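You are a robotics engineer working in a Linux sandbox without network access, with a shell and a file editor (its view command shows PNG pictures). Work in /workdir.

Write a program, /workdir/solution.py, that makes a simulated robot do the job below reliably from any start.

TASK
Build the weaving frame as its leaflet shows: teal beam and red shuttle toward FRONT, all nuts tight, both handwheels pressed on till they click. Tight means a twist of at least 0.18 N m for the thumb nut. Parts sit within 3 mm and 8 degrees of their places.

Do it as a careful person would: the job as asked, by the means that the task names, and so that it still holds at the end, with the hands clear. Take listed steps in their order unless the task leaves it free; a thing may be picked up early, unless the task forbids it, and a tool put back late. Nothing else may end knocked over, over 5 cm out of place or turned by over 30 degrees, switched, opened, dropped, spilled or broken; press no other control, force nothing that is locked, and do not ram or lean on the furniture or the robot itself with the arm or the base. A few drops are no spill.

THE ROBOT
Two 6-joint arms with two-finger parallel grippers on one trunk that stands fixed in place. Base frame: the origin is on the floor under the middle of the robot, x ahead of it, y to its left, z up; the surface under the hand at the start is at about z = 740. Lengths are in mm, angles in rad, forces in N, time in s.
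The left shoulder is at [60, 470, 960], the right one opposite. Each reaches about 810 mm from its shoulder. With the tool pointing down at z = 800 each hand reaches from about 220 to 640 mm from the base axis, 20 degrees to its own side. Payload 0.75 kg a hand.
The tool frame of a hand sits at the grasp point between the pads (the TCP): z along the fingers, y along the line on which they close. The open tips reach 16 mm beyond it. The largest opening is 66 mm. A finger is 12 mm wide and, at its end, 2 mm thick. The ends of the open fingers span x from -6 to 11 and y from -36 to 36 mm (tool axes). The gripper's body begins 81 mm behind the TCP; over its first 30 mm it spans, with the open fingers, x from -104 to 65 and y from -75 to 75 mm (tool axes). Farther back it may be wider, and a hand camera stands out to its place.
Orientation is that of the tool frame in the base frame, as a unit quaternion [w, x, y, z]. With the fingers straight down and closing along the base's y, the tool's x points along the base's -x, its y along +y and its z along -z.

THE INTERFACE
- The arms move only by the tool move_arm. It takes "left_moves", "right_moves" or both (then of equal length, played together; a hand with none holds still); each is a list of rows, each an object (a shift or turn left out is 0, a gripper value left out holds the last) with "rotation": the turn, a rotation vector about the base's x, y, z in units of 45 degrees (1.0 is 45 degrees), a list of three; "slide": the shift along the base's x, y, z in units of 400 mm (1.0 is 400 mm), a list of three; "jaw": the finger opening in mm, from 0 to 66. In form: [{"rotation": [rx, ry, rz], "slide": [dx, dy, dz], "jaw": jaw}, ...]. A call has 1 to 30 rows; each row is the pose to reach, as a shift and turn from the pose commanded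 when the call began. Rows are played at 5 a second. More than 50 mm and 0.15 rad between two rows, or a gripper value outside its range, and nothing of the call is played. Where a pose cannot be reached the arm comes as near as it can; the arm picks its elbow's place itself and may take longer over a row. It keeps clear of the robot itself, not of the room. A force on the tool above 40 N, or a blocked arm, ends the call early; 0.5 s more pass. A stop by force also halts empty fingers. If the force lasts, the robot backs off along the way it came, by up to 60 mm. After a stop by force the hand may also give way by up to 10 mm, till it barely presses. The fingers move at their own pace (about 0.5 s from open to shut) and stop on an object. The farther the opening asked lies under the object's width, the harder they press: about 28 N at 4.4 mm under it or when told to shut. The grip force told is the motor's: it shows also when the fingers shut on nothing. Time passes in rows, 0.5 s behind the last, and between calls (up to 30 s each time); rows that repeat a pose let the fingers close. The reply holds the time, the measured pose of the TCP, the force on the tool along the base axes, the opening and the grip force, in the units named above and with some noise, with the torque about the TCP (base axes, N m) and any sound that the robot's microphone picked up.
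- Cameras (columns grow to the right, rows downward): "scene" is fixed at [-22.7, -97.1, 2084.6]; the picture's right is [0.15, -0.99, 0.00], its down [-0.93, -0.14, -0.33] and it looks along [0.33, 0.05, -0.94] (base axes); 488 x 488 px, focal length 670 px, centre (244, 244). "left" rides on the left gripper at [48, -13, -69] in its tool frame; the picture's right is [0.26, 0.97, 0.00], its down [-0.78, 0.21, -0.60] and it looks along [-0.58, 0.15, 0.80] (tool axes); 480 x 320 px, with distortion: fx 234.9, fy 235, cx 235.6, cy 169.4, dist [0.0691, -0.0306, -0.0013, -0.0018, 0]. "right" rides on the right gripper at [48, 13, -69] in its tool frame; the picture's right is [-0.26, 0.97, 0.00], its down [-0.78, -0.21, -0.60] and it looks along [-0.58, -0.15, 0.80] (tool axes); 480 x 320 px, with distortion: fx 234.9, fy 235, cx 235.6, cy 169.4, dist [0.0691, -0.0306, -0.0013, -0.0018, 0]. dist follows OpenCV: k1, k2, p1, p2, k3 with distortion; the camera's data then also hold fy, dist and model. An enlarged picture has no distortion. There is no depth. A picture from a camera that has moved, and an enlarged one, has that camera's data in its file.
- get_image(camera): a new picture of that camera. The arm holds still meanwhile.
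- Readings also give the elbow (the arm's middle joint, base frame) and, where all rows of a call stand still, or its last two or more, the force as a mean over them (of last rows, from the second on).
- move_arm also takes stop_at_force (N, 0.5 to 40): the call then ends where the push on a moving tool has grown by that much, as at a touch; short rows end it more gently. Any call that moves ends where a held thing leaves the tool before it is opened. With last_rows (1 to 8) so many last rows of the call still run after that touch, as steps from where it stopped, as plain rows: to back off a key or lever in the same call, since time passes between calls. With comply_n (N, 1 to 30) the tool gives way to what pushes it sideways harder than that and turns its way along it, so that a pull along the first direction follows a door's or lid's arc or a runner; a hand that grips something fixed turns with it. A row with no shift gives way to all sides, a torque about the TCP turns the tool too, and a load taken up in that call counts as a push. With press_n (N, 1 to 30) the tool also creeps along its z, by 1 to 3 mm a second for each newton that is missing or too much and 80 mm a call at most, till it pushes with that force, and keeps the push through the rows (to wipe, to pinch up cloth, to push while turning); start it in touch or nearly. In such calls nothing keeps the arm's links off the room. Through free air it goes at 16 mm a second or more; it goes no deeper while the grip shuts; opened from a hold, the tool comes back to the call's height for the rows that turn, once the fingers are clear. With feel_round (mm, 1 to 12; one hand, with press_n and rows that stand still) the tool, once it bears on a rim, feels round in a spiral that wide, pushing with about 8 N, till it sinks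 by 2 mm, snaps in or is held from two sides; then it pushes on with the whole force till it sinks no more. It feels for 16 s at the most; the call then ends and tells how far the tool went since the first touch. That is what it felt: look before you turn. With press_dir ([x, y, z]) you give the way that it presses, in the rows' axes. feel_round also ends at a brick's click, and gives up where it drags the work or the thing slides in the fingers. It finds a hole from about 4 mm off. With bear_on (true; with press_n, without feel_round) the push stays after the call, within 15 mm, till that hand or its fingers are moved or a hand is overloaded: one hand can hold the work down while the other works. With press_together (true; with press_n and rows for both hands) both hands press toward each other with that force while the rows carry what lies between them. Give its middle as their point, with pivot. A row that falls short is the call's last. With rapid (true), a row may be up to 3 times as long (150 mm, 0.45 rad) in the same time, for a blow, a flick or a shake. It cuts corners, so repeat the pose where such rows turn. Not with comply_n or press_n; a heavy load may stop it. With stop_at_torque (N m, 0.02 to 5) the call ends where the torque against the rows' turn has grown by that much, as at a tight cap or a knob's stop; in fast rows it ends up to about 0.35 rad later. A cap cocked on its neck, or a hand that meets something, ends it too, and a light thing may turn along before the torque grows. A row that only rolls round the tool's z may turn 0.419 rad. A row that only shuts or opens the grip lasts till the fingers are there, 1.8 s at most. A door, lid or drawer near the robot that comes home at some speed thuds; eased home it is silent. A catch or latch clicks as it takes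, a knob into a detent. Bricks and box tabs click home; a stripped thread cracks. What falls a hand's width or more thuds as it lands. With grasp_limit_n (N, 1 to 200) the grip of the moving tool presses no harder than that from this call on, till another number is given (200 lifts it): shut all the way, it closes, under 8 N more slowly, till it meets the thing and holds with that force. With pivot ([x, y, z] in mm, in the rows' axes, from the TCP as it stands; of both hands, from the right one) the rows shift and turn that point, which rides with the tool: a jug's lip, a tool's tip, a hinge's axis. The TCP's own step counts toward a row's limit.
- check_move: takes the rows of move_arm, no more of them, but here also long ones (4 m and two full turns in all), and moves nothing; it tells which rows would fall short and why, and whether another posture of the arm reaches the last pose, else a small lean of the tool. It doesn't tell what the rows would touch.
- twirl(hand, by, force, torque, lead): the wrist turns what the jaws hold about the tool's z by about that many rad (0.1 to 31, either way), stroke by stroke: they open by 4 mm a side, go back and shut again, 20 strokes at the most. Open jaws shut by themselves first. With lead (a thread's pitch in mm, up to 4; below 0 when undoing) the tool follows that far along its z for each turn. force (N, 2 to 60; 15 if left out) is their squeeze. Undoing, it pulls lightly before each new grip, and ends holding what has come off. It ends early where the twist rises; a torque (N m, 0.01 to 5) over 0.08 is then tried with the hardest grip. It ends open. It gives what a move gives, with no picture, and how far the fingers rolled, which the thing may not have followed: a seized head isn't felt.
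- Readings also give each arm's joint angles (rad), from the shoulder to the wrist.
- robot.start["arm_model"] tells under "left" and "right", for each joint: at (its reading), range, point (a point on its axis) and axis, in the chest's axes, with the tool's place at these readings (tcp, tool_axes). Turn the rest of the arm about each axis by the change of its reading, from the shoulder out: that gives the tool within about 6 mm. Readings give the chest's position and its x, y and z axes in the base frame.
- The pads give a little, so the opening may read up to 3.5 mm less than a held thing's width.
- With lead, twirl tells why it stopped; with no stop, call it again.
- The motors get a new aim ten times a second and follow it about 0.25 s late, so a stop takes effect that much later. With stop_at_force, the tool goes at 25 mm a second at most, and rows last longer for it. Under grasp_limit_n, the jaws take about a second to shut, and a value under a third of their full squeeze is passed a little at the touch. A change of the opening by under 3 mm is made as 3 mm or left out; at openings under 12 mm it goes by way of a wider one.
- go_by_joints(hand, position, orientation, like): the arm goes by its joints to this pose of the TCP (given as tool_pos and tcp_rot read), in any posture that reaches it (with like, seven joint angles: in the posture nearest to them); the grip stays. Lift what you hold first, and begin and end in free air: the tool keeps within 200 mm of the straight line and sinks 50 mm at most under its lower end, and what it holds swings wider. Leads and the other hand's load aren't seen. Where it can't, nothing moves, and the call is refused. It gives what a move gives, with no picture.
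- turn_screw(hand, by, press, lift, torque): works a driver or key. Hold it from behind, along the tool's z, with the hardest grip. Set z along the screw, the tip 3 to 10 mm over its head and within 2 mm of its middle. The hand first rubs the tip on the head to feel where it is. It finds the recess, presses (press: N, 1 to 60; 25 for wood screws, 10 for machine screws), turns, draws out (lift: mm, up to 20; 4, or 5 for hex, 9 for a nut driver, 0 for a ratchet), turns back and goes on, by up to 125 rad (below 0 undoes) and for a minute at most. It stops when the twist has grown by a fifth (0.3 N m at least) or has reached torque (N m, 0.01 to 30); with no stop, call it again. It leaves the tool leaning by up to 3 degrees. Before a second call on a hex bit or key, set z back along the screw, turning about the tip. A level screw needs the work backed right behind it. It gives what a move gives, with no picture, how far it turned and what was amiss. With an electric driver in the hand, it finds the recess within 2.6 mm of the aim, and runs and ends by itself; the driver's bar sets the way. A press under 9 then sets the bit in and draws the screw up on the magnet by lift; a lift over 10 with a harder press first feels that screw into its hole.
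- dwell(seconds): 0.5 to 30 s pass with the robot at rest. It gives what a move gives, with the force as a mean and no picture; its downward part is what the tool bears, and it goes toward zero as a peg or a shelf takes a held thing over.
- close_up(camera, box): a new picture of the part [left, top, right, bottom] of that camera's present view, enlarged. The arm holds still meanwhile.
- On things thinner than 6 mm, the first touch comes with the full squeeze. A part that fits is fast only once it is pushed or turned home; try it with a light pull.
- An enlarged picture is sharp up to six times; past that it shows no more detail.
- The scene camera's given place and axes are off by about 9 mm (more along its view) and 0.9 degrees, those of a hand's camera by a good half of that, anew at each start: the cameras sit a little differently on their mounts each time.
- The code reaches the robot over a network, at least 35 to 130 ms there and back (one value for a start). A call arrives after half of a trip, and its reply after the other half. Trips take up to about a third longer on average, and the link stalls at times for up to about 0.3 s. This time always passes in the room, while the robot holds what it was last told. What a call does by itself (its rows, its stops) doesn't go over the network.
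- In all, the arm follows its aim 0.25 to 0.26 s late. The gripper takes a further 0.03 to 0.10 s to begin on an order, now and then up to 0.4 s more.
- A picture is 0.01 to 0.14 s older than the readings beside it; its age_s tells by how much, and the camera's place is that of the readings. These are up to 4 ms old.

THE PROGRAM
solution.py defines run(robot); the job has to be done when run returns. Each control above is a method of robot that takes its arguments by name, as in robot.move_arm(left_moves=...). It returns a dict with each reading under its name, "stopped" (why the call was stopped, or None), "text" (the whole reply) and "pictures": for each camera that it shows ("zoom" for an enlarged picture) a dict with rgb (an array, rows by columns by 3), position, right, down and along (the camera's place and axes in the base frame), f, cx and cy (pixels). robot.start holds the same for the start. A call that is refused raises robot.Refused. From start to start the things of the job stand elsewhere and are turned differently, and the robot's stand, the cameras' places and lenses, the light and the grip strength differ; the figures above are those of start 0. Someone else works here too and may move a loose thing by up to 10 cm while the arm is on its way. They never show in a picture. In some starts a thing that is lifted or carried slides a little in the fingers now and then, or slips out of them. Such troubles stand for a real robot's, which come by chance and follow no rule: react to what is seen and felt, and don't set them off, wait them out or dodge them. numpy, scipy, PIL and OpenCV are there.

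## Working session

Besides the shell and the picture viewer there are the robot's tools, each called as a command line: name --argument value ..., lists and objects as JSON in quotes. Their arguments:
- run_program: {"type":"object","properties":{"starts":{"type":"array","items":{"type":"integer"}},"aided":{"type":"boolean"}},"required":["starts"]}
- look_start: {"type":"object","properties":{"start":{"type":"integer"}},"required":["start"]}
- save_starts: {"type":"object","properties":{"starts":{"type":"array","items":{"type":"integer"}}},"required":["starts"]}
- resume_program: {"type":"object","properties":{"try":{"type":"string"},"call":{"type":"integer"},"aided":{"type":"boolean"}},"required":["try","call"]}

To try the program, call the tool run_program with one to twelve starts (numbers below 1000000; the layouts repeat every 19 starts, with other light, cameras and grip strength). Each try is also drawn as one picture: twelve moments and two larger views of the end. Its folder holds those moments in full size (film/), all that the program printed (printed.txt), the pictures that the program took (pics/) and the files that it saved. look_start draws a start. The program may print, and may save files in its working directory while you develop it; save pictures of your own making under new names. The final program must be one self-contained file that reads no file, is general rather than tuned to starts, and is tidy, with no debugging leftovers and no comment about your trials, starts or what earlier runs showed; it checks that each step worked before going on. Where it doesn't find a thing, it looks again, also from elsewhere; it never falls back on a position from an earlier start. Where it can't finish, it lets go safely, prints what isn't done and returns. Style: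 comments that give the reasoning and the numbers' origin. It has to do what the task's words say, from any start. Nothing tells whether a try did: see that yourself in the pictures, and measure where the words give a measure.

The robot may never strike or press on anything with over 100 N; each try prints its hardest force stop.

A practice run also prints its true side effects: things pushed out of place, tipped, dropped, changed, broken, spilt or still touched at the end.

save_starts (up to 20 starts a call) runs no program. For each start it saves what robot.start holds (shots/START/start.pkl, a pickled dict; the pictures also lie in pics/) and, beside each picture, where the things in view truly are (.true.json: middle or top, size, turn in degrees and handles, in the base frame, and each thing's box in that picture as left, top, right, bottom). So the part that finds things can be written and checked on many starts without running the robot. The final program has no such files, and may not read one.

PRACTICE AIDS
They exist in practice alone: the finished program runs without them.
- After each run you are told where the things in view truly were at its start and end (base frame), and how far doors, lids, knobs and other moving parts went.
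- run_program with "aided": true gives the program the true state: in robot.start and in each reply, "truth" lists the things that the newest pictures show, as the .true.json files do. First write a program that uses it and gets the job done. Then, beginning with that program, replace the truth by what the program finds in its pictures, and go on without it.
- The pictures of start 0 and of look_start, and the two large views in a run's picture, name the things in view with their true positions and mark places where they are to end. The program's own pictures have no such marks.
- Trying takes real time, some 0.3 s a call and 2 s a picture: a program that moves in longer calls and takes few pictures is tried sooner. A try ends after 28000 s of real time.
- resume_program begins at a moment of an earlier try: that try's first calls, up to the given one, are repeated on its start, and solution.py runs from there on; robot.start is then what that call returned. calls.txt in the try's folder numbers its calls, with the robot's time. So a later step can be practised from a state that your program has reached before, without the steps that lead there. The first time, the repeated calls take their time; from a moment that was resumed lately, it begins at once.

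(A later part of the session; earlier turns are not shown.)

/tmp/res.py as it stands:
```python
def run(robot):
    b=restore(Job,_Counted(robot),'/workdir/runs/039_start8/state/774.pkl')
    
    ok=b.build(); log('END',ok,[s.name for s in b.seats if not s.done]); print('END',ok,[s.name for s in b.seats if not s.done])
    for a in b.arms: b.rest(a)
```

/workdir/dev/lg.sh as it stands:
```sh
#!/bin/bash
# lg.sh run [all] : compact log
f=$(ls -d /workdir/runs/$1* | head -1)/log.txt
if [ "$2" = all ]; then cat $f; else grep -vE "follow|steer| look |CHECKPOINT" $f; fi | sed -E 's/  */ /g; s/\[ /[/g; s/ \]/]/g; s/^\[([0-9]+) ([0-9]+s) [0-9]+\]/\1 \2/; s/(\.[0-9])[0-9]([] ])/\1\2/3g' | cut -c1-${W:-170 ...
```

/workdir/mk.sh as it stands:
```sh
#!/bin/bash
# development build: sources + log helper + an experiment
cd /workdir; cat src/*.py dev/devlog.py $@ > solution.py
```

```bash
cd /workdir; ls; wc -l src/*.py; W=220 dev/lg.sh 040 all | head -80
```

```text
dev
mk.sh
mont.py
pics
runs
shots
solution.py
src
start0
    81 src/a_geometry.py
    97 src/b_solids.py
    99 src/b_things.py
   124 src/c_kinematics.py
   292 src/d_edges.py
   228 src/e_locate.py
   104 src/f_room.py
   180 src/g_search.py
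   277 src/h_arm.py
   183 src/i_bench.py
   235 src/j_grasps.py
   246 src/k_handling.py
   211 src/l_fastening.py
   290 src/m_dragging.py
   206 src/n_job.py
  2853 total
774 0s CHECKPOINT 774
774 0s MOVE wheel right 3.46 to [66. -89.] lean [0. 0.26 -0.9]
776 1168s follow right 43 [0.02 -1.32 -2.1 -5.6 -4.4 -10.0] [1.6 2.5 -1.7]
777 1168s #1 look right True [0.5 0.4 0.4 -0.4 1.5 1.3] 3
777 1168s measure wheel 1 tries 3 0.7 [0.39 0.69 0.5 47.2 6.6 9.1]
777 1168s odd 0.0
778 1170s follow right 5 [0. -0.76 1.01 6.5 -3.1 -1.4] [-0.2 1.3 0.9]
778 1170s steer [0.05 -0.69 -2.9 6.5 -3.1 -1.4] [-4.3 -4.7 -1. 6.3 -2.4 -6.] [-0.2 1.3 0.9]
779 1171s steer [-0.23 0. -4.71 6.6 -3.8 -0.6] [-2.2 -3.9 -2.8 -0.9 -0.5 2.9] [0.1 1.3 0.9]
780 1172s steer [-0.21 0.43 -2.2 6.3 -2.9 -0.2] [-1.8 -1.8 -5.6 -1.4 2.6 4.6] [0.0 1.9 1.1]
781 1173s reached [-0.82 -0.06 -0.4]
782 1174s gripped 37.7 39.8
783 1176s follow right 5 [-0.64 0.68 -1.5 -7.1 8.7 4.0] [-0.6 -0. -3.]
784 1176s #2 look right True [0.5 -0. 0.2 0.2 2.3 0.9] 1
784 1176s measure wheel 1 tries 0 0.8 [0.03 -0.88 -0.3 -33.4 -3.0 -4.9]
785 1178s follow right 7 [1.07 1.94 3.0 2.8 -9.7 -1.2] [-2.0 -2.9 1.4]
787 1184s follow left 18 [0.22 -0.73 -0.6 1.3 2.9 -0.5] [-1.7 3.6 1.1]
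788 1186s follow left 8 [0.26 2.13 0.7 1.6 -0.9 3.7] [-1.6 1.8 1.6]
789 1189s holding [-6.55 8.85 23.6]
790 1189s #3 look right True [-0.2 0.2 0.4 -0.4 1. 1.6] 3
790 1189s measure wheel 1 tries 0 0.94 [0.1 -0.03 0.0 -0.7 -0.4 -2.1]
790 1189s measure base 13 tries 0 0.27 [-0.25 0.0 -0.0 0.1 -0. 1.9]
791 1190s follow right 1 [-0.41 2.19 -1.2 1.0 3.6 4.7] [-1.8 -2.8 0.0]
792 1191s follow right 1 [0.08 -0.82 -0.7 4.8 -4.6 -3.3] [-1.4 -2.4 1.2]
793 1194s touched [0.57 -2.01 -0.4] [-3.6 -7.7 6.0]
795 1200s >> None heard: snap
795 1200s pushed True [1.8 3.06 -3.96] [-17.6 -27.4 17.0]
801 1205s >> None heard: pop
805 1210s follow right 6 [-1.16 -5.72 2.0 0.3 3.6 -7.9] [-0.6 -1.4 -1.6]
808 1213s follow left 6 [2.15 -5.04 12.9 -27.3 -15.6 -7.9] [-0.6 0.5 -2.6]
809 1214s follow left 3 [-0.54 0. -0.55 -0.4 1.2 0.9] [0.0 0.1 -2.2]
810 1214s #4 look right True [-0.2 0.1 -0.2 -0.5 1. 1.1] 1
810 1214s measure base 14 tries 0 0.05 [-0.56 -0.4 -0. 0.0 -0.0 -1.4]
810 1214s measure wheel 1 tries 12 0.14 [-2.94 -7.5 2.1 -75.5 34.8 63.1]
810 1214s SEATED? wheel False 0.0 [0. 0. 0. 0. 0. 0.]
811 1219s follow left 18 [0.91 -0.37 0.5 -0.8 -6.0 -5.4] [0.7 -2. 1.1]
813 1226s follow right 31 [1.79 -1.67 -0.1 4.7 -4.8 1.5] [-4.0 -4.1 -0.7]
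814 1226s #5 look right True [-0.5 0.1 0.3 0.4 2. 0.8] 4
814 1226s measure base 14 tries 0 0.05 [-0.39 0.7 0. -0.0 0.0 -2.9]
814 1226s measure wheel 1 tries 12 0.17 [-1.12 -3.5 0.3 -30.8 -26.5 29.1]
814 1226s SEATED? wheel False 0.0 [0. 0. 0. 0. 0. 0.]
815 1232s follow right 23 [-0.36 0.08 -0.6 2.6 -4.4 1.8] [3.3 3.7 -0.8]
816 1232s #6 look right True [-0.1 0.2 -0.2 -0.4 0.4 1.3] 1
816 1232s measure base 14 tries 0 0.08 [-1.26 -0.2 -0.0 0.0 -0.0 -5.4]
816 1232s measure wheel 1 tries 12 0.03 [0. -0.17 0.1 1.6 -0.3 -0.3]
816 1232s SEATED? wheel False 0.0 [0. 0. 0. 0. 0. 0.]
817 1236s follow right 13 [-0.91 -0.21 -0.9 -4.3 1.6 -4.2] [-4.2 -3.0 1.0]
818 1236s #7 look right True [-0.3 -0.2 0.1 0.9 0.8 0.2] 1
818 1236s measure base 14 tries 0 0.1 [-0.55 -0. -0.01 0.0 -0.0 -2.1]
818 1236s measure wheel 1 tries 12 0.03 [0.05 0.2 -0.0 -2.4 0.5 0.3]
818 1236s SEATED? wheel False 0.0 [0. 0. 0. 0. 0. 0.]
818 1236s TROUBLE the wheel does not sit in its place
818 1236s CHECKPOINT 818
821 1242s follow right 13 [1.73 -0.67 0.6 2.4 -2.3 2.1] [0.9 1.2 1.2]
822 1246s follow left 16 [-2.53 0.33 0.8 2.8 -2.1 1.6] [-2.4 4.8 -1.6]
823 1246s #8 look left True [0. 0.1 0.2 0.3 0.5 0.9] 1
823 1246s measure base 14 tries 1 0.93 [-4.76 -5.8 -0.0 -2.1 0.6 -66.6]
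824 1250s follow left 16 [0.5 -0.52 -2.57 -5.2 -1.3 3.2] [2.6 -2.1 1.6]
825 1253s follow right 12 [-0.3 1.99 1.96 -0.0 -2.3 -1.1] [-4.4 -4.1 -0.5]
826 1253s #9 look right True [-0.1 -0.6 0.3 1.4 1.7 0.8] 3
826 1253s measure wheel 1 tries 6 0.47 [-3.99 -6.6 2.0 278.4 -157.6 -48.8]
827 1255s follow right 4 [1.33 -1.13 0.2 5.9 -6.5 -4.1] [-3.2 -4.6 -0.3]
828 1255s #10 look right True [-0.1 -0.2 0.3 0.7 1.8 0.9] 2
828 1255s measure wheel 1 tries 23 0.29 [-8.02 -4.5 12.6 -21.5 822.8 -153.8]
829 1258s follow right 10 [-4.36 -0.04 -2.7 2.8 9.3 8.1] [3.9 3.7 -0.4]
830 1258s #11 look right True [0.1 0.3 -0.4 -2.1 1.7 3.1] 7
831 1262s follow right 11 [3.26 -0.01 1.6 -1.9 -1.4 -3.4] [-4.0 -5.0 -0.6]
832 1262s #12 look right True [0.2 -0. 0.2 1.6 2.5 1.3] 2
833 1268s follow right 18 [-3.13 0.45 -0.8 2.9 -1.0 0.5] [2.6 5.2 0.0]
834 1268s #13 look right True [0. 0.5 -0. -0.5 0.2 -0.3] 1
835 1272s follow right 10 [2.15 -0.57 0.8 -4.2 -0.2 5.9] [2.6 5.0 -0.7]
836 1272s #14 look right True [0.1 0.2 0. 1.8 -0.3 -0.2] 2
837 1276s follow right 14 [-1.9 1.09 -2.12 8.1 0.3 -7.3] [1.0 2.2 1.1]
838 1279s follow left 10 [1.64 0.61 2.0 0.5 3.9 -5.2] [-1.1 2.7 0.3]
839 1279s #15 look left True [-0.1 0.3 -0.2 1.6 -1.6 0.2] 3
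840 1284s follow left 18 [-0.95 0.09 -1.4 -3.3 -3.4 3.6] [-3.4 3.8 -0.5]
841 1284s #16 look left True [0.1 -0.3 -0.3 -2.3 -0.2 4.9] 13
842 1287s follow left 10 [-0.43 0.38 -2.3 2.2 1.1 -4.7] [4.3 -0.8 0.1]
843 1287s #17 look left True [0.2 0.4 0.1 -1.4 -0.1 -0.6] 0
844 1291s follow left 12 [-3.13 -4.14 1.6 -3.2 2.1 -1.0] [2.5 -1.4 0.6]
```

```bash
cd /workdir; cat src/h_arm.py
```

```text
# ======================================================================================
# Moving an arm. Paths are lists of joint readings, one for each row of move_arm.
# ======================================================================================

# Limits with room for slack and zero errors; they also keep elbow and wrist from going
# straight, where the controller loses its way.
SAFE_LOW = np.array([-1.5, -1.5, 0.45, -2.0, 0.35, -2.98])
SAFE_HIGH = np.array([2.2, 1.19, 2.9, 2.0, 2.1, 2.98])
# The controller keeps the hand 29 mm off the edge (x, z) of the arms' plate, by check_move.
PLATE_EDGE, PLATE_MARGIN = np.array([152.0, 831.0]), 31.0
HAND_CORNERS = np.r_[BODY.corners, list(itertools.product((-2, 8), both(35), [FINGER_TIP]))]
WIDEST = 66.0
WHOLE_PICTURE = [0, 0, 480, 320]
# In some postures an arm is a millimetre or two off its calibration.
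POSTURE_DOUBT = np.diag([0.8 ** 2] * 3 + [0.002 ** 2] * 3)


def slack(q):
    """A joint sags under the arm's weight and sticks till its aim is well ahead. The lead
    (aim less reading) at the middle of that band and the band's half width, as measured
    by reversing each joint in many postures."""
    return (np.array([0, -12 - 13 * q[1], -9.5, 8 * q[3], 0, 0]) / 1000,
            np.array([4.3, 9.5 + 6.5 * q[1], 8.5, 3, 2.4, 6]) / 1000)


class Trouble(Exception):
    """A step did not come out as it should. A thing or a place may be named that is in doubt."""

    def __init__(self, message, suspect=None, place=None):
        super().__init__(message)
        self.suspect, self.place = suspect, place


class Arm:
    def __init__(self, robot, name, stand):
        self.robot, self.name = robot, name
        self.side = 1 if name == "left" else -1
        self.model = Calibration(self.side, stand, nominal_mount(self.side))
        self.other = self.load = self.tint = None
        self.bias = pose()  # what the last picture added to the calibration, for moves near by
        self.read(robot.start)
        self.assume(0)

    def read(self, reply):
        # The robot lists a dummy third joint. Its angles come in steps of 1.5 mrad; the
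        # tool's place comes in steps of 0.1 mm, and refines them.
        q = np.delete(np.array(reply[self.name + "_joint angles"], float), 2)
        rotation = Rotation.from_quat(np.roll(reply[self.name + "_tcp_rot"], -1)).as_matrix()
        T = links(self.side, q)[3]
        slopes = gap(T, links(self.side, q + 1e-5 * np.eye(6))[3]) / 1e-5
        weighted = slopes / np.repeat([0.05, 0.0006], 3) ** 2
        self.q = q + np.linalg.solve(weighted @ slopes.T + np.eye(6) / 0.0005 ** 2,
                                     weighted @ gap(T, pose(reply[self.name + "_tool_pos"], rotation)))
        self.opening = reply[self.name + "_width"]
        self.force, self.torque = (self.model.stand()[:3, :3] @ reply[self.name + key]
                                   for key in ("_ft_force", "_wrist_torque"))

    def assume(self, edge):
        """The robot does not tell its aim; it follows from where each joint is in its band."""
        middle, half = slack(self.q)
        self.aim = self.q + middle + edge * half

    @property
    def told(self):  #DEV
        return links(self.side, self.q)[3]  #DEV

    @property
    def tool(self):
        return self.bias @ self.model.tool(self.q)

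    def spare(self, q):
        """How far these readings stay inside the arm's limits, in rad. Toward the plate that
        carries the arms, 150 mm count as one."""
        _, elbow, wrist, tool = links(self.side, q)
        forearm = carry(self.model.stand(), np.linspace(elbow[..., :3, 3], wrist[..., :3, 3], 6))
        fouls = ((forearm[..., 0] > CUPBOARD[0] - 20) & (forearm[..., 1] < CUPBOARD[1] + 20)).any(0)
        hand = HAND_CORNERS @ tool[..., [0, 2], :3].swapaxes(-1, -2) + tool[..., None, [0, 2], 3]
        off_plate = np.linalg.norm((hand - PLATE_EDGE).clip(0), axis=-1).min(-1) - PLATE_MARGIN
        return np.minimum(np.minimum(q - SAFE_LOW, SAFE_HIGH - q).min(-1), off_plate / 150) - 9 * fouls

    def reaches(self, poses):
        return self.spare(self.model.joints(poses))

    def outline(self):
        """Points on the hand and its load, in the tool frame."""
        parts = [BODY_SKIN, finger_points(self.opening)]
        if self.load is not None:
            parts.append(carry(self.load.T, SKINS[self.load.name]))
        return np.concatenate(parts)

    def off_other(self, poses, points):
        """How near these points of the tool frame come to the other hand, at each pose."""
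        T = inverse(self.other.tool) @ poses
        moved = points[::3] @ T[:, :3, :3].swapaxes(1, 2) + T[:, None, :3, 3]
        beyond = [np.maximum(solid.corners.min(0) - moved, moved - solid.corners.max(0)).clip(0)
                  for solid in BODY.solids + fingers_shape(self.other.opening).solids]
        return np.linalg.norm(beyond, axis=-1).min((0, 2))

    def riders(self, tool):
        riders = [(Thing("fingers", fingers_shape(self.opening)), tool)]
        return riders + ([] if self.load is None else [(self.load, tool @ self.load.T)])

    def rows(self, aims, jaw=None):
        steps = gap(links(self.side, self.aim)[3], links(self.side, np.array(aims))[3])
        self.aim = aims[-1]
        grip = {} if jaw is None else {"jaw": float(np.clip(jaw, 0, WIDEST))}
        return [{"slide": list(step[:3] / 400), "rotation": list(step[3:] / (np.pi / 4)), **grip}
                for step in steps]

    def note(self, reply):
        """Takes in a reply's readings for both arms."""
        for arm in (self, self.other):
            arm.read(reply)
        if reply["stopped"] or "out of reach" in reply["text"]:
            self.assume(0)
        return reply

    def play(self, aims, jaw=None, **options):
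        """Runs through these aims, in as many calls as it takes, unless a call is stopped."""
        for first in range(0, len(aims), 30):
            rows = self.rows(aims[first:first + 30], jaw)
            try:
                reply = self.note(self.robot.move_arm(**{self.name + "_moves": rows}, **options))
            except self.robot.Refused as refusal:
                self.assume(0)
                raise Trouble(f"a move was refused: {refusal}") from None
            if reply["stopped"]:
                break
        return reply

    def aims(self, path):
        """Aims for a path: each joint is led to the edge of its band, the way it is going.
        Also returns the edges at the end."""
        middle, half = slack(self.q)
        edge, last, aims = np.clip((self.aim - self.q - middle) / half, -1, 1), self.q, []
        for q in path:
            edge, last = np.clip(edge + (q - last) / 0.003, -1, 1), q
            middle, half = slack(q)
            aims.append(q + middle + edge * half)
        return aims, edge

    def follow(self, path, jaw=None, **options):
        """Runs a path through free air."""
        aims, edge = self.aims(path)
        reply = self.play(aims, jaw, **options)
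        if not reply["stopped"]:
            self.assume(edge)
        log('   follow', self.name, len(path), gap(self.tool, self.bias @ self.model.tool(path[-1])) * [1, 1, 1, 1e3, 1e3, 1e3], self.force)  #DEV
        return reply

    def paced(self, knots, pace):
        """A path through joint knots, eased at both ends. pace: mm a row at the most; a turn
        of 0.1 rad counts as 36 mm, which keeps rows within 50 mm and 0.15 rad."""
        knots = np.array([self.q] + list(knots))
        fine = np.concatenate([np.linspace(a, b, 2 + int(np.abs(b - a).max() / 0.03))[1:]
                               for a, b in zip(knots, knots[1:])])
        fine = np.r_[[self.q], fine]
        tools = links(self.side, fine)[3]
        steps = gap(tools[:-1], tools[1:])
        lengths = np.maximum(np.linalg.norm(steps[:, :3], axis=1),
                             360 * np.linalg.norm(steps[:, 3:], axis=1)) + 1e-9
        way = np.r_[0, np.cumsum(lengths)]
        count = int(np.ceil(way[-1] / pace)) + 2 * (way[-1] > 12)
        speeds = np.minimum(np.minimum(np.arange(count) + 1, count - np.arange(count)) / 2.5, 1)
        marks = np.cumsum(speeds) / speeds.sum() * way[-1]
        return np.stack([np.interp(marks, way, column) for column in fine.T], 1)

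    def straight(self, *poses):
        """Joint knots along straight lines through these tool poses."""
        knots = []
        for start, end in zip((self.tool,) + poses, poses):
            step = gap(start, end)
            shares = np.linspace(0, 1, 2 + int(max(size_of(step)) / 8))[1:]
            knots += [nudge(start, step * share) for share in shares]
        return self.model.joints(inverse(self.bias) @ np.array(knots))

    def line(self, *poses, pace=20.0, **options):
        return self.follow(self.paced(self.straight(*poses), pace), **options)

    def jog(self, change, rows=1, **options):
        """Adds to the aim of each joint."""
        return self.play(np.linspace(self.aim, self.aim + change, rows + 1)[1:], **options)

    @property
    def rolled(self):
        """The hand's turn about its own axis, clockwise as seen from behind."""
        return -self.side * self.q[5]

    def roll(self, by, **options):
        return self.jog(-self.side * by * np.eye(6)[5], int(abs(by) / 0.4) + 1, **options)

    def ease(self):
        """Takes the aim back to where the arm is, so that it stops pushing."""
        return self.jog(self.q + slack(self.q)[0] - self.aim, 3)

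    def press(self, way, force, **options):
        """Creeps in a direction till the hand pushes with that force."""
        reply = self.play([self.aim] * 12, press_n=force,
                          press_dir=list(way @ self.model.stand()[:3, :3]), **options)
        self.assume(0)
        return reply

    def relax(self):
        """After a press the aim lies an unknown way beyond the hand: it is drawn back, by 1 mm
        for each newton at a time, till the hand bears no more than friction accounts for."""
        for _ in range(12):
            if np.linalg.norm(self.force) < 6:
                break
            self.jog(self.model.joints(pose(self.force.clip(-20, 20)) @ self.model.tool(self.q)) - self.q)
        self.assume(0)

    def home_in(self, T, within=2.5, tries=4):
        """Corrects the pose till the readings put the tool that near. Returns the miss."""
        for _ in range(tries):
            far, turned = size_of(gap(self.tool, T))
            if far < within and turned < within / 2:
                break
            self.line(T)
        return size_of(gap(self.tool, T))[0]

    def steer(self, T, point, rise=False):
        """One fine step that brings a point of the tool frame, and the tool's turn about the
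        upright, to where they are at pose T. Waist and elbow stick within 3 to 4 mm, so they
        are left alone: the shoulder sets the height, and the light wrist does the rest."""
        free, at = [1, 3, 4, 5], pose(point)
        tools = self.bias @ self.model.tool(self.q + 1e-5 * np.eye(6)[free]) @ at
        slopes = gap(self.tool @ at, tools)[:, [0, 1, 2, 5]] / 1e-5
        miss = gap(self.tool @ at, T @ at)[[0, 1, 2, 5]]
        log('   steer', gap(self.tool @ at, T @ at) * [1, 1, 1, 1e3, 1e3, 1e3], 1e3 * (self.aim - self.q), self.force)  #DEV
        miss[2] = miss[2] if rise else min(miss[2], 0)
        miss *= (0.7, 0.7, 0.8, 0.7)  # the wrist creeps on, so a full step would overshoot
        change = np.zeros(6)
        change[free] = np.linalg.solve(slopes.T, miss)
        # To reverse, the shoulder's aim has to cross its whole band first.
        middle, half = slack(self.q)
        lead, way = (self.aim - self.q - middle)[1], -np.sign(miss[2])
        if lead * way < 0:
            change[1] += 0.8 * way * half[1] - lead
        return self.jog(change)

    def grip(self, opening, **options):
        return self.play([self.aim], jaw=opening, **options)

    def shoot(self, box=WHOLE_PICTURE):
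        """An enlarged picture has no distortion, so even the whole view is taken as one."""
        return self.robot.close_up(camera=self.name, box=list(box))["pictures"]["zoom"]

    def look(self, picture=None):
        """A view from where the hand is, placed by the mat's grid where it shows. Every
        such view also improves the arm's calibration."""
        picture = self.shoot() if picture is None else picture
        # The camera's given pose is finer than the joint readings, which are rounded.
        self.q = joints_for(self.side, camera_pose(picture) @ inverse(nominal_mount(self.side)))
        view = View(picture, self.model.camera(self.q), self.tint)
        self.tint, expected = view.tint, view.T
        spread = self.model.camera_doubt(self.q)
        doubt = None
        if np.trace(spread[3:, 3:]) < 0.012 ** 2:
            doubt = trace_grid(view, 25 * spread)
        if doubt is None and np.trace(spread[3:, 3:]) > 0.006 ** 2:
            view.T = guess_from_grid(view)
            doubt = trace_grid(view, np.diag([10.0 ** 2] * 3 + [0.05 ** 2] * 3))
            if doubt is not None and not self.model.poses:
                count_squares(view)
        miss = gap(expected, view.T)
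        view.placed = doubt is not None and miss @ np.linalg.solve(spread + doubt, miss) < 120
        if view.placed:
            self.model.learn(self.q, view.T, doubt)
            expected = self.model.camera(self.q)
            share = POSTURE_DOUBT @ np.linalg.inv(POSTURE_DOUBT + doubt)
            self.bias = nudge(expected, share @ gap(expected, view.T)) @ inverse(expected)
        view.T = self.bias @ self.model.camera(self.q)
        view.riders = self.riders(self.tool) + self.other.riders(self.other.tool)
        view.riders.append((Thing("body", BODY), self.other.tool))
        log('look', self.name, view.placed, np.round(miss * [1, 1, 1, 1e3, 1e3, 1e3], 1), doubt is not None and round(float(miss @ np.linalg.solve(spread + doubt, miss))), view=view)  #DEV
        return view
```

```bash
cd /workdir; cat src/l_fastening.py
```

```text
# ======================================================================================
# Tightening the nuts and pressing the wheels on.
# ======================================================================================

STROKE = 2.7  # the last joint rolls so far to either side
PITCH = 1.0  # a nut was seen to sink 0.86 mm in a stroke of 5.4 rad
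# N m beyond the joints' friction: a third over the 0.18 asked for. The fingers slip over the
# nut's flats at about 0.45, which bounds the twist.
TIGHT = 0.24
# Where a hand can hold the frame down against a push on the rear wheel, in the base's frame,
# and at what cost; from the far side's top there is less leverage against tipping.
HOLD_DOWN = [((30, 15, BOARD), 0.0), ((30, 35, BOARD), 0.1), ((15.5, STUD_Y, SIDE_TOP), 0.5)]
LEANING = np.array([spin(EZ, azimuth * DEG) @ spin(EY, lean * DEG) @ spin(EZ, roll * DEG) @ DOWN
                    for lean in (0, 15, 30, 45, 55) for roll in range(0, 360, 30)
                    for azimuth in range(0, 360, 20 if lean else 360)])
SHUT_HAND = np.r_[BODY_SKIN, finger_points(0)]


def touches(arm, spots, way, within, heights, alone=True):
    """The cheapest pose with the shut fingertips 8 mm short of one of these (point, cost)
    spots, pointing within so many degrees of the way to press. Returns cost and pose."""
    turns = LEANING[LEANING[:, :3, 2] @ way > np.cos(within * DEG)] @ pose(-PINCH - 3 * EZ)
    tools = np.concatenate([pose(point - 8 * way) @ turns for point, _ in spots])
    cost = strain(arm, tools) + np.repeat([price for _, price in spots], len(turns))
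    able = np.isfinite(cost)
    able[able] = heights.clear(tools[able], SHUT_HAND, 3.5) & heights.clear(tools[able], BODY_SKIN, 12.0)
    if not alone:
        # The other hand has yet to come 25 mm nearer.
        apart = np.minimum(*[arm.off_other(backed_off(tools[able], off), SHUT_HAND) for off in (0, HOVER)])
        cost[able] += np.where(apart > 35, np.clip(1 - apart / 80, 0, 1), np.inf)
    cost[~able] = np.inf
    return cost.min(), tools[cost.argmin()]


def clicked(reply):
    return any(line.startswith("heard") and ("snap" in line or "click" in line)
               for line in reply["text"].splitlines())


class Fastening(Handling):
    def stroke(self, arm):
        """Turns the nut that is between the fingers. Returns whether the twist ended it."""
        at = inverse(NUT_TWIRL)[:3, 3]
        aims, start = [], arm.q
        for angle in np.linspace(0, STROKE - arm.rolled, int((STROKE - arm.rolled) / 0.14) + 2)[1:]:
            # The nut is 3 mm off the last joint's axis; the wrist leans to make up for that.
            q = start - arm.side * angle * np.eye(6)[5]
            tools = arm.model.tool(np.r_[[start, q], q + 1e-5 * np.eye(6)[3:5]])
            spots = (tools @ pose(at))[:, :2, 3]
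            q[3:5] += np.linalg.solve((spots[2:] - spots[1]).T / 1e-5, spots[0] - spots[1])
            aims.append(arm.aim + q - start)
        return "torque" in (arm.play(aims, stop_at_torque=TIGHT)["stopped"] or "")

    def start_nut(self, arm, seat):
        """The first stroke, with the nut still in the hand."""
        nut = arm.load
        if arm.tool[2, 2] < -np.cos(4 * DEG):
            self.stroke(arm)
        self.release(arm, 40)
        nut.seat, seat.part = seat, nut

    def tighten(self, seat):
        """Runs a nut down its stud, stroke by stroke, and tightens it."""
        nut = seat.part
        tools = nut.T @ GRASPS["nut"].twins @ NUT_TWIRL
        arm = min(self.arms, key=lambda arm: np.linalg.norm(arm.tool[:3, 3] - tools[0, :3, 3])
                  + 1e3 * (arm.reaches(tools).max() < 0))
        if np.linalg.norm(arm.tool[:3, 3] - tools[0, :3, 3]) > 12:
            tool = tools[strain(arm, tools).argmin()]
            self.rest(arm.other)
            self.travel(arm, arm.model.joints(backed_off(tool, HOVER)), 40)
            self.measure_frame(arm.look())
            self.reach_for(arm, nut, inverse(nut.T) @ tool)
        for _ in range(16):
            arm.roll(-STROKE - arm.rolled)
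            height = self.nut_height(arm, seat)
            goal = twin_like("nut", nut.T, arm.tool @ inverse(NUT_TWIRL)) @ NUT_TWIRL
            if size_of(gap(arm.tool, goal))[1] > 2.5:
                arm.line(shift(z=1.5) @ goal, pace=8)
            for _ in range(5):
                miss = carry(goal, PINCH) - carry(arm.tool, PINCH)
                if np.linalg.norm(miss * (1, 1, 0.5)) < 1:
                    break
                arm.steer(goal, PINCH, rise=miss[2] > 2)
            arm.grip(0)
            if abs(arm.opening - 25) > 3:
                raise Trouble(f"the fingers shut to {arm.opening} mm on the nut", nut)
            tight = self.stroke(arm)
            log('  stroke', height, arm.rolled, tight, arm.torque[2], arm.force, arm.opening)  #DEV
            arm.grip(40)
            nut.T = shift(z=-np.clip(height, 0, PITCH * STROKE / np.pi)) @ nut.T
            if tight and self.nut_height(arm, seat) < 1.5:
                nut.T, seat.done = self.base.T @ seat.T, True
                return self.let_go(arm, 40)
        raise Trouble("a nut does not come tight", nut)

    def nut_height(self, arm, seat):
        """Measures how far a nut stands above its seat."""
        view, nut = arm.look(), seat.part
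        self.measure_frame(view)
        shows = self.measure([nut], view, doubt_of(1, 1.5, 0.3, 0.3), 4)
        off = (inverse(self.base.T @ seat.T) @ nut.T)[:3, 3]
        if not shows or np.linalg.norm(off[:2]) > 5:
            raise Trouble("a nut is not on its stud", nut)
        nut.T = pose(nut.T[:3, 3])
        return off[2]

    def hold_spots(self, seat):
        return [(carry(self.base.T, np.array(point) * (np.sign(seat.T[0, 3]), 1, 1)), cost)
                for point, cost in HOLD_DOWN]

    def hindrance(self, arm, seat):
        """What a seat costs an arm beyond its own reach: for a wheel, the other hand's help."""
        if seat.name != "wheel":
            return 0.0
        return touches(arm.other, self.hold_spots(seat), -EZ, 35, self.heights())[0]

    def bring_tips(self, arm, spots, way, within):
        cost, tool = touches(arm, spots, way, within, self.heights(), alone=False)
        if not np.isfinite(cost):
            raise Trouble(f"the {arm.name} hand has no room to press")
        arm.grip(0)
        self.travel(arm, arm.model.joints(backed_off(tool, HOVER)))
        return tool

    def hold_down(self, arm, seat):
        """The frame slides at 9 N and a wheel takes up to 25, so one hand bears down on it."""
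        tool = self.bring_tips(arm, self.hold_spots(seat), -EZ, 35)
        arm.line(tool, shift(z=-5) @ tool, pace=10)
        arm.press(unit(-EZ - 0.15 * self.base.T[:3, 1]), 25, bear_on=True)
        log('  holding', arm.force)  #DEV

    def lift_off(self, arm):
        """Ends a hand's bearing down."""
        arm.relax()
        arm.home_in(shift(z=HOVER + 15) @ arm.tool, 6)

    def shove(self, arm):
        """Pushes toward the frame, harder each time, till a click is heard."""
        return any(clicked(arm.press(self.base.T[:3, 1], force)) for force in (19, 25, 29))

    def push_on(self, move):
        """Pushes the wheel that is in the hand on its stub."""
        arm, wheel, seat = move.arm, move.part, move.seat

        def tool_at(short):
            place = twin_like("wheel", self.base.T @ shift(y=-short) @ seat.T, goal)
            return place @ inverse(wheel.T)

        def off():
            return (inverse(self.base.T @ seat.T) @ wheel.world)[:3, 3]

        # The stub meets the bore 12.5 mm short of the wheel's seat.
        goal, opening = self.best_twin(arm, self.base.T @ seat.T)
        self.travel(arm, arm.model.joints(tool_at(24)))
        self.hold_down(arm.other, seat)
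        for _ in range(4):
            view = arm.look()
            self.measure_load(arm, view)
            self.measure_frame(view)
            arm.home_in(tool_at(17), 2, 3)
            for _ in range(5):
                if np.linalg.norm(off()[::2]) < 0.8:
                    break
                arm.steer(tool_at(-off()[1]), wheel.T[:3, 3], rise=True)
            seat.done = clicked(arm.press(self.base.T[:3, 1], 5))
            log('  touched', off(), arm.force)  #DEV
            if off()[1] < -9 and np.linalg.norm(off()[::2]) < 5:  # it stands on the stub's rim
                seat.done = clicked(arm.press(self.base.T[:3, 1], 12, feel_round=3))
                log('  felt', off(), arm.force)  #DEV
            if off()[1] > -8 and np.linalg.norm(off()[::2]) < 4:
                break
            arm.home_in(pose(self.base.T[:3, 1] * (-22 - off()[1])) @ arm.tool, 4)
        else:
            raise Trouble("the wheel does not go on its stub")
        seat.done = seat.done or self.shove(arm)
        log('  pushed', seat.done, off(), arm.force)  #DEV
        arm.relax()
        self.let_go(arm, opening + 6)
        wheel.T = twin_like("wheel", self.base.T @ seat.T, wheel.T)
        wheel.seat, seat.part = seat, wheel
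        self.lift_off(arm.other)
        if seat.done:
            self.confirm(arm, wheel, seat)

    def push_home(self, seat):
        """A wheel that slid in the fingers before it clicked is pushed at its hub."""
        wheel, way = seat.part, self.base.T[:3, 1]
        hub = [(carry(wheel.T, (0, -8, 0)), 0.0)]
        arm = min(self.arms, key=lambda arm: touches(arm, hub, way, 64, self.heights())[0]
                  + self.hindrance(arm, seat))
        self.rest(arm.other)
        tool = self.bring_tips(arm, hub, way, 64)
        self.hold_down(arm.other, seat)
        before, view = wheel.T[:3, 3], arm.look()
        self.measure_frame(view)
        if not self.measure([wheel], view, doubt_of(2, 1, 3, 3)):
            raise Trouble("the wheel is not on its stub", wheel)
        tool = pose(wheel.T[:3, 3] - before) @ tool
        arm.line(tool, pace=10)
        for _ in range(3):
            arm.steer(tool, PINCH, rise=True)
        # A wheel that stays at its seat under the hardest push has clicked unheard.
        seat.done = self.shove(arm) or arm.force @ way < -22
        log('  poked', seat.done, arm.force)  #DEV
        arm.relax()
        arm.home_in(pose(-6 * way) @ tool, 4)
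        self.let_go(arm, 0)
        self.lift_off(arm.other)
        self.confirm(arm, wheel, seat)
```

```bash
cd /workdir; ls runs/040*; grep -nE "^ *(79[0-9]|80[0-9]|810) " runs/040*/calls.txt | cut -c1-400; cat dev/devlog.py; cat dev/res.sh; cat dev/full.py
```

```text
calls.txt
film
film.png
log.txt
pics
printed.txt
solution.py
state
views
790:790 1188.9 s close_up
791:791 1189.8 s move_arm
792:792 1190.7 s move_arm
793:793 1193.7 s move_arm
794:794 1196.7 s move_arm
795:795 1199.7 s move_arm
796:796 1200.6 s move_arm
797:797 1201.4 s move_arm
798:798 1202.2 s move_arm
799:799 1203.0 s move_arm
800:800 1203.8 s move_arm
801:801 1204.6 s move_arm
802:802 1205.5 s move_arm
803:803 1206.2 s move_arm
804:804 1207.7 s move_arm
805:805 1209.5 s move_arm
806:806 1210.4 s move_arm
807:807 1211.2 s move_arm
808:808 1213.0 s move_arm
809:809 1214.2 s move_arm
810:810 1214.3 s close_up
import pickle as _pk, time as _tm, os as _os
np.set_printoptions(suppress=True,linewidth=200)
_LOGF=open('log.txt','w'); _T0=_tm.time(); _LOG=dict(n=0,calls=0,clock=0.,last=None)
def log(*a,view=None):
    if view is not None:
        _LOG['n']+=1; view.number=_LOG['n']; a=(f'#{view.number}',)+a
        _os.makedirs('views',exist_ok=True)
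        b=_LOG.get('bench')
        _pk.dump(dict(rgb=cv2.imencode('.png',np.clip(np.rint(view.rgb/view.tint),0,255).astype(np.uint8))[1],tint=view.tint,f=view.f,centre=view.centre,T=view.T,
          things=[(t.name,t.T) for t in b.things if t.holder is None] if b else [],
          riders=[(t.name,T,2*t.shape.solids[1].corners[0,1] if t.name=='fingers' else None) for t,T in view.riders]),open(f'views/{view.number:03d}.pkl','wb'))
    print(f'[{_LOG["calls"]} {_LOG["clock"]:.0f}s {_tm.time()-_T0:.0f}]',*[round(float(x),2) if isinstance(x,(float,np.floating)) else np.round(x,2) if isinstance(x,np.ndarray) else x for x in a],flush=True,file=_LOGF)
class _Counted:
    def __init__(s,r): s.r=r; s.start=r.start; s.Refused=r.Refused
    def __getattr__(s,k):
        def f(**kw):
            rep=getattr(s.r,k)(**kw); _LOG['calls']+=1; _LOG['clock']=rep.get('clock',_LOG['clock']); _LOG['last']=rep
            odd=[l for l in rep['text'].splitlines() if l.strip() and 'joints allow' not in l and 'stops so far' not in l and not l.startswith(('left_','right_','chest','clock'))]
            if k not in('close_up','check_move') and (rep.get('stopped') or odd): log('   >>',repr(rep.get('stopped')),' | '.join(odd)[:400])
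            return rep
        return f
def checkpoint(b):
    _os.makedirs('state',exist_ok=True)
    d=dict(calls=_LOG['calls'],parts=[{k:(v.name if k=='holder' and v else b.seats.index(v) if k=='seat' and v else v) for k,v in p.__dict__.items() if k!='shape'} for p in b.parts],
      arms=[dict(model=a.model.__dict__,aim=a.aim,bias=a.bias,tint=a.tint,q=a.q) for a in b.arms],
      done=[s.done for s in b.seats],
      extra={k:v for k,v in b.__dict__.items() if isinstance(v,(np.ndarray,int,float))})
    _pk.dump(d,open(f'state/{_LOG["calls"]}.pkl','wb')); log('CHECKPOINT',_LOG['calls'])
def restore(cls,robot,path):
    d=_pk.load(open(path,'rb')); robot.start['pictures']={'scene':None}
    g=globals(); old=g['find_mat']; g['find_mat']=lambda *a:pose((480,0,749)); b=cls(robot); g['find_mat']=old
    for a,s in zip(b.arms,d['arms']):
        a.model.__dict__.update(s['model']); a.aim,a.bias,a.tint,a.q=s['aim'],s['bias'],s['tint'],s['q']
        if a.aim.shape!=(6,): a.assume(0)
    for p,s in zip(b.parts,d['parts']):
        p.__dict__.update(s)
        if p.T is not None: p.T=pose(p.T[:3,3],Rotation.from_matrix(p.T[:3,:3]).as_matrix())
        if p.holder: p.holder=[a for a in b.arms if a.name==p.holder][0]; p.holder.load=p
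        if p.seat is not None: p.seat=b.seats[p.seat]; p.seat.part=p
    for s,f in zip(b.seats,d.get('done',[s.part is not None for s in b.seats])): s.done=f
    b.__dict__.update(d['extra']); _LOG['calls']=d['calls']; _LOG['bench']=b
    return b
#!/bin/bash
# res.sh run call : build a resume of that checkpoint
d=$(ls -d /workdir/runs/$1* | head -1)
cat > /tmp/res.py <<E
def run(robot):
    b=restore(Job,_Counted(robot),'$d/state/$2.pkl')
    $3
    ok=b.build(); log('END',ok,[s.name for s in b.seats if not s.done]); print('END',ok,[s.name for s in b.seats if not s.done])
    for a in b.arms: b.rest(a)
E
/workdir/mk.sh /tmp/res.py; echo $(basename $d) $2
def run(robot):
    b=Job(_Counted(robot)); _LOG['bench']=b
    b.survey(); ok=b.build(); log('END',ok,[s.name for s in b.seats if not s.done]); print('END',ok,[s.name for s in b.seats if not s.done])
    for a in b.arms: b.rest(a)
```

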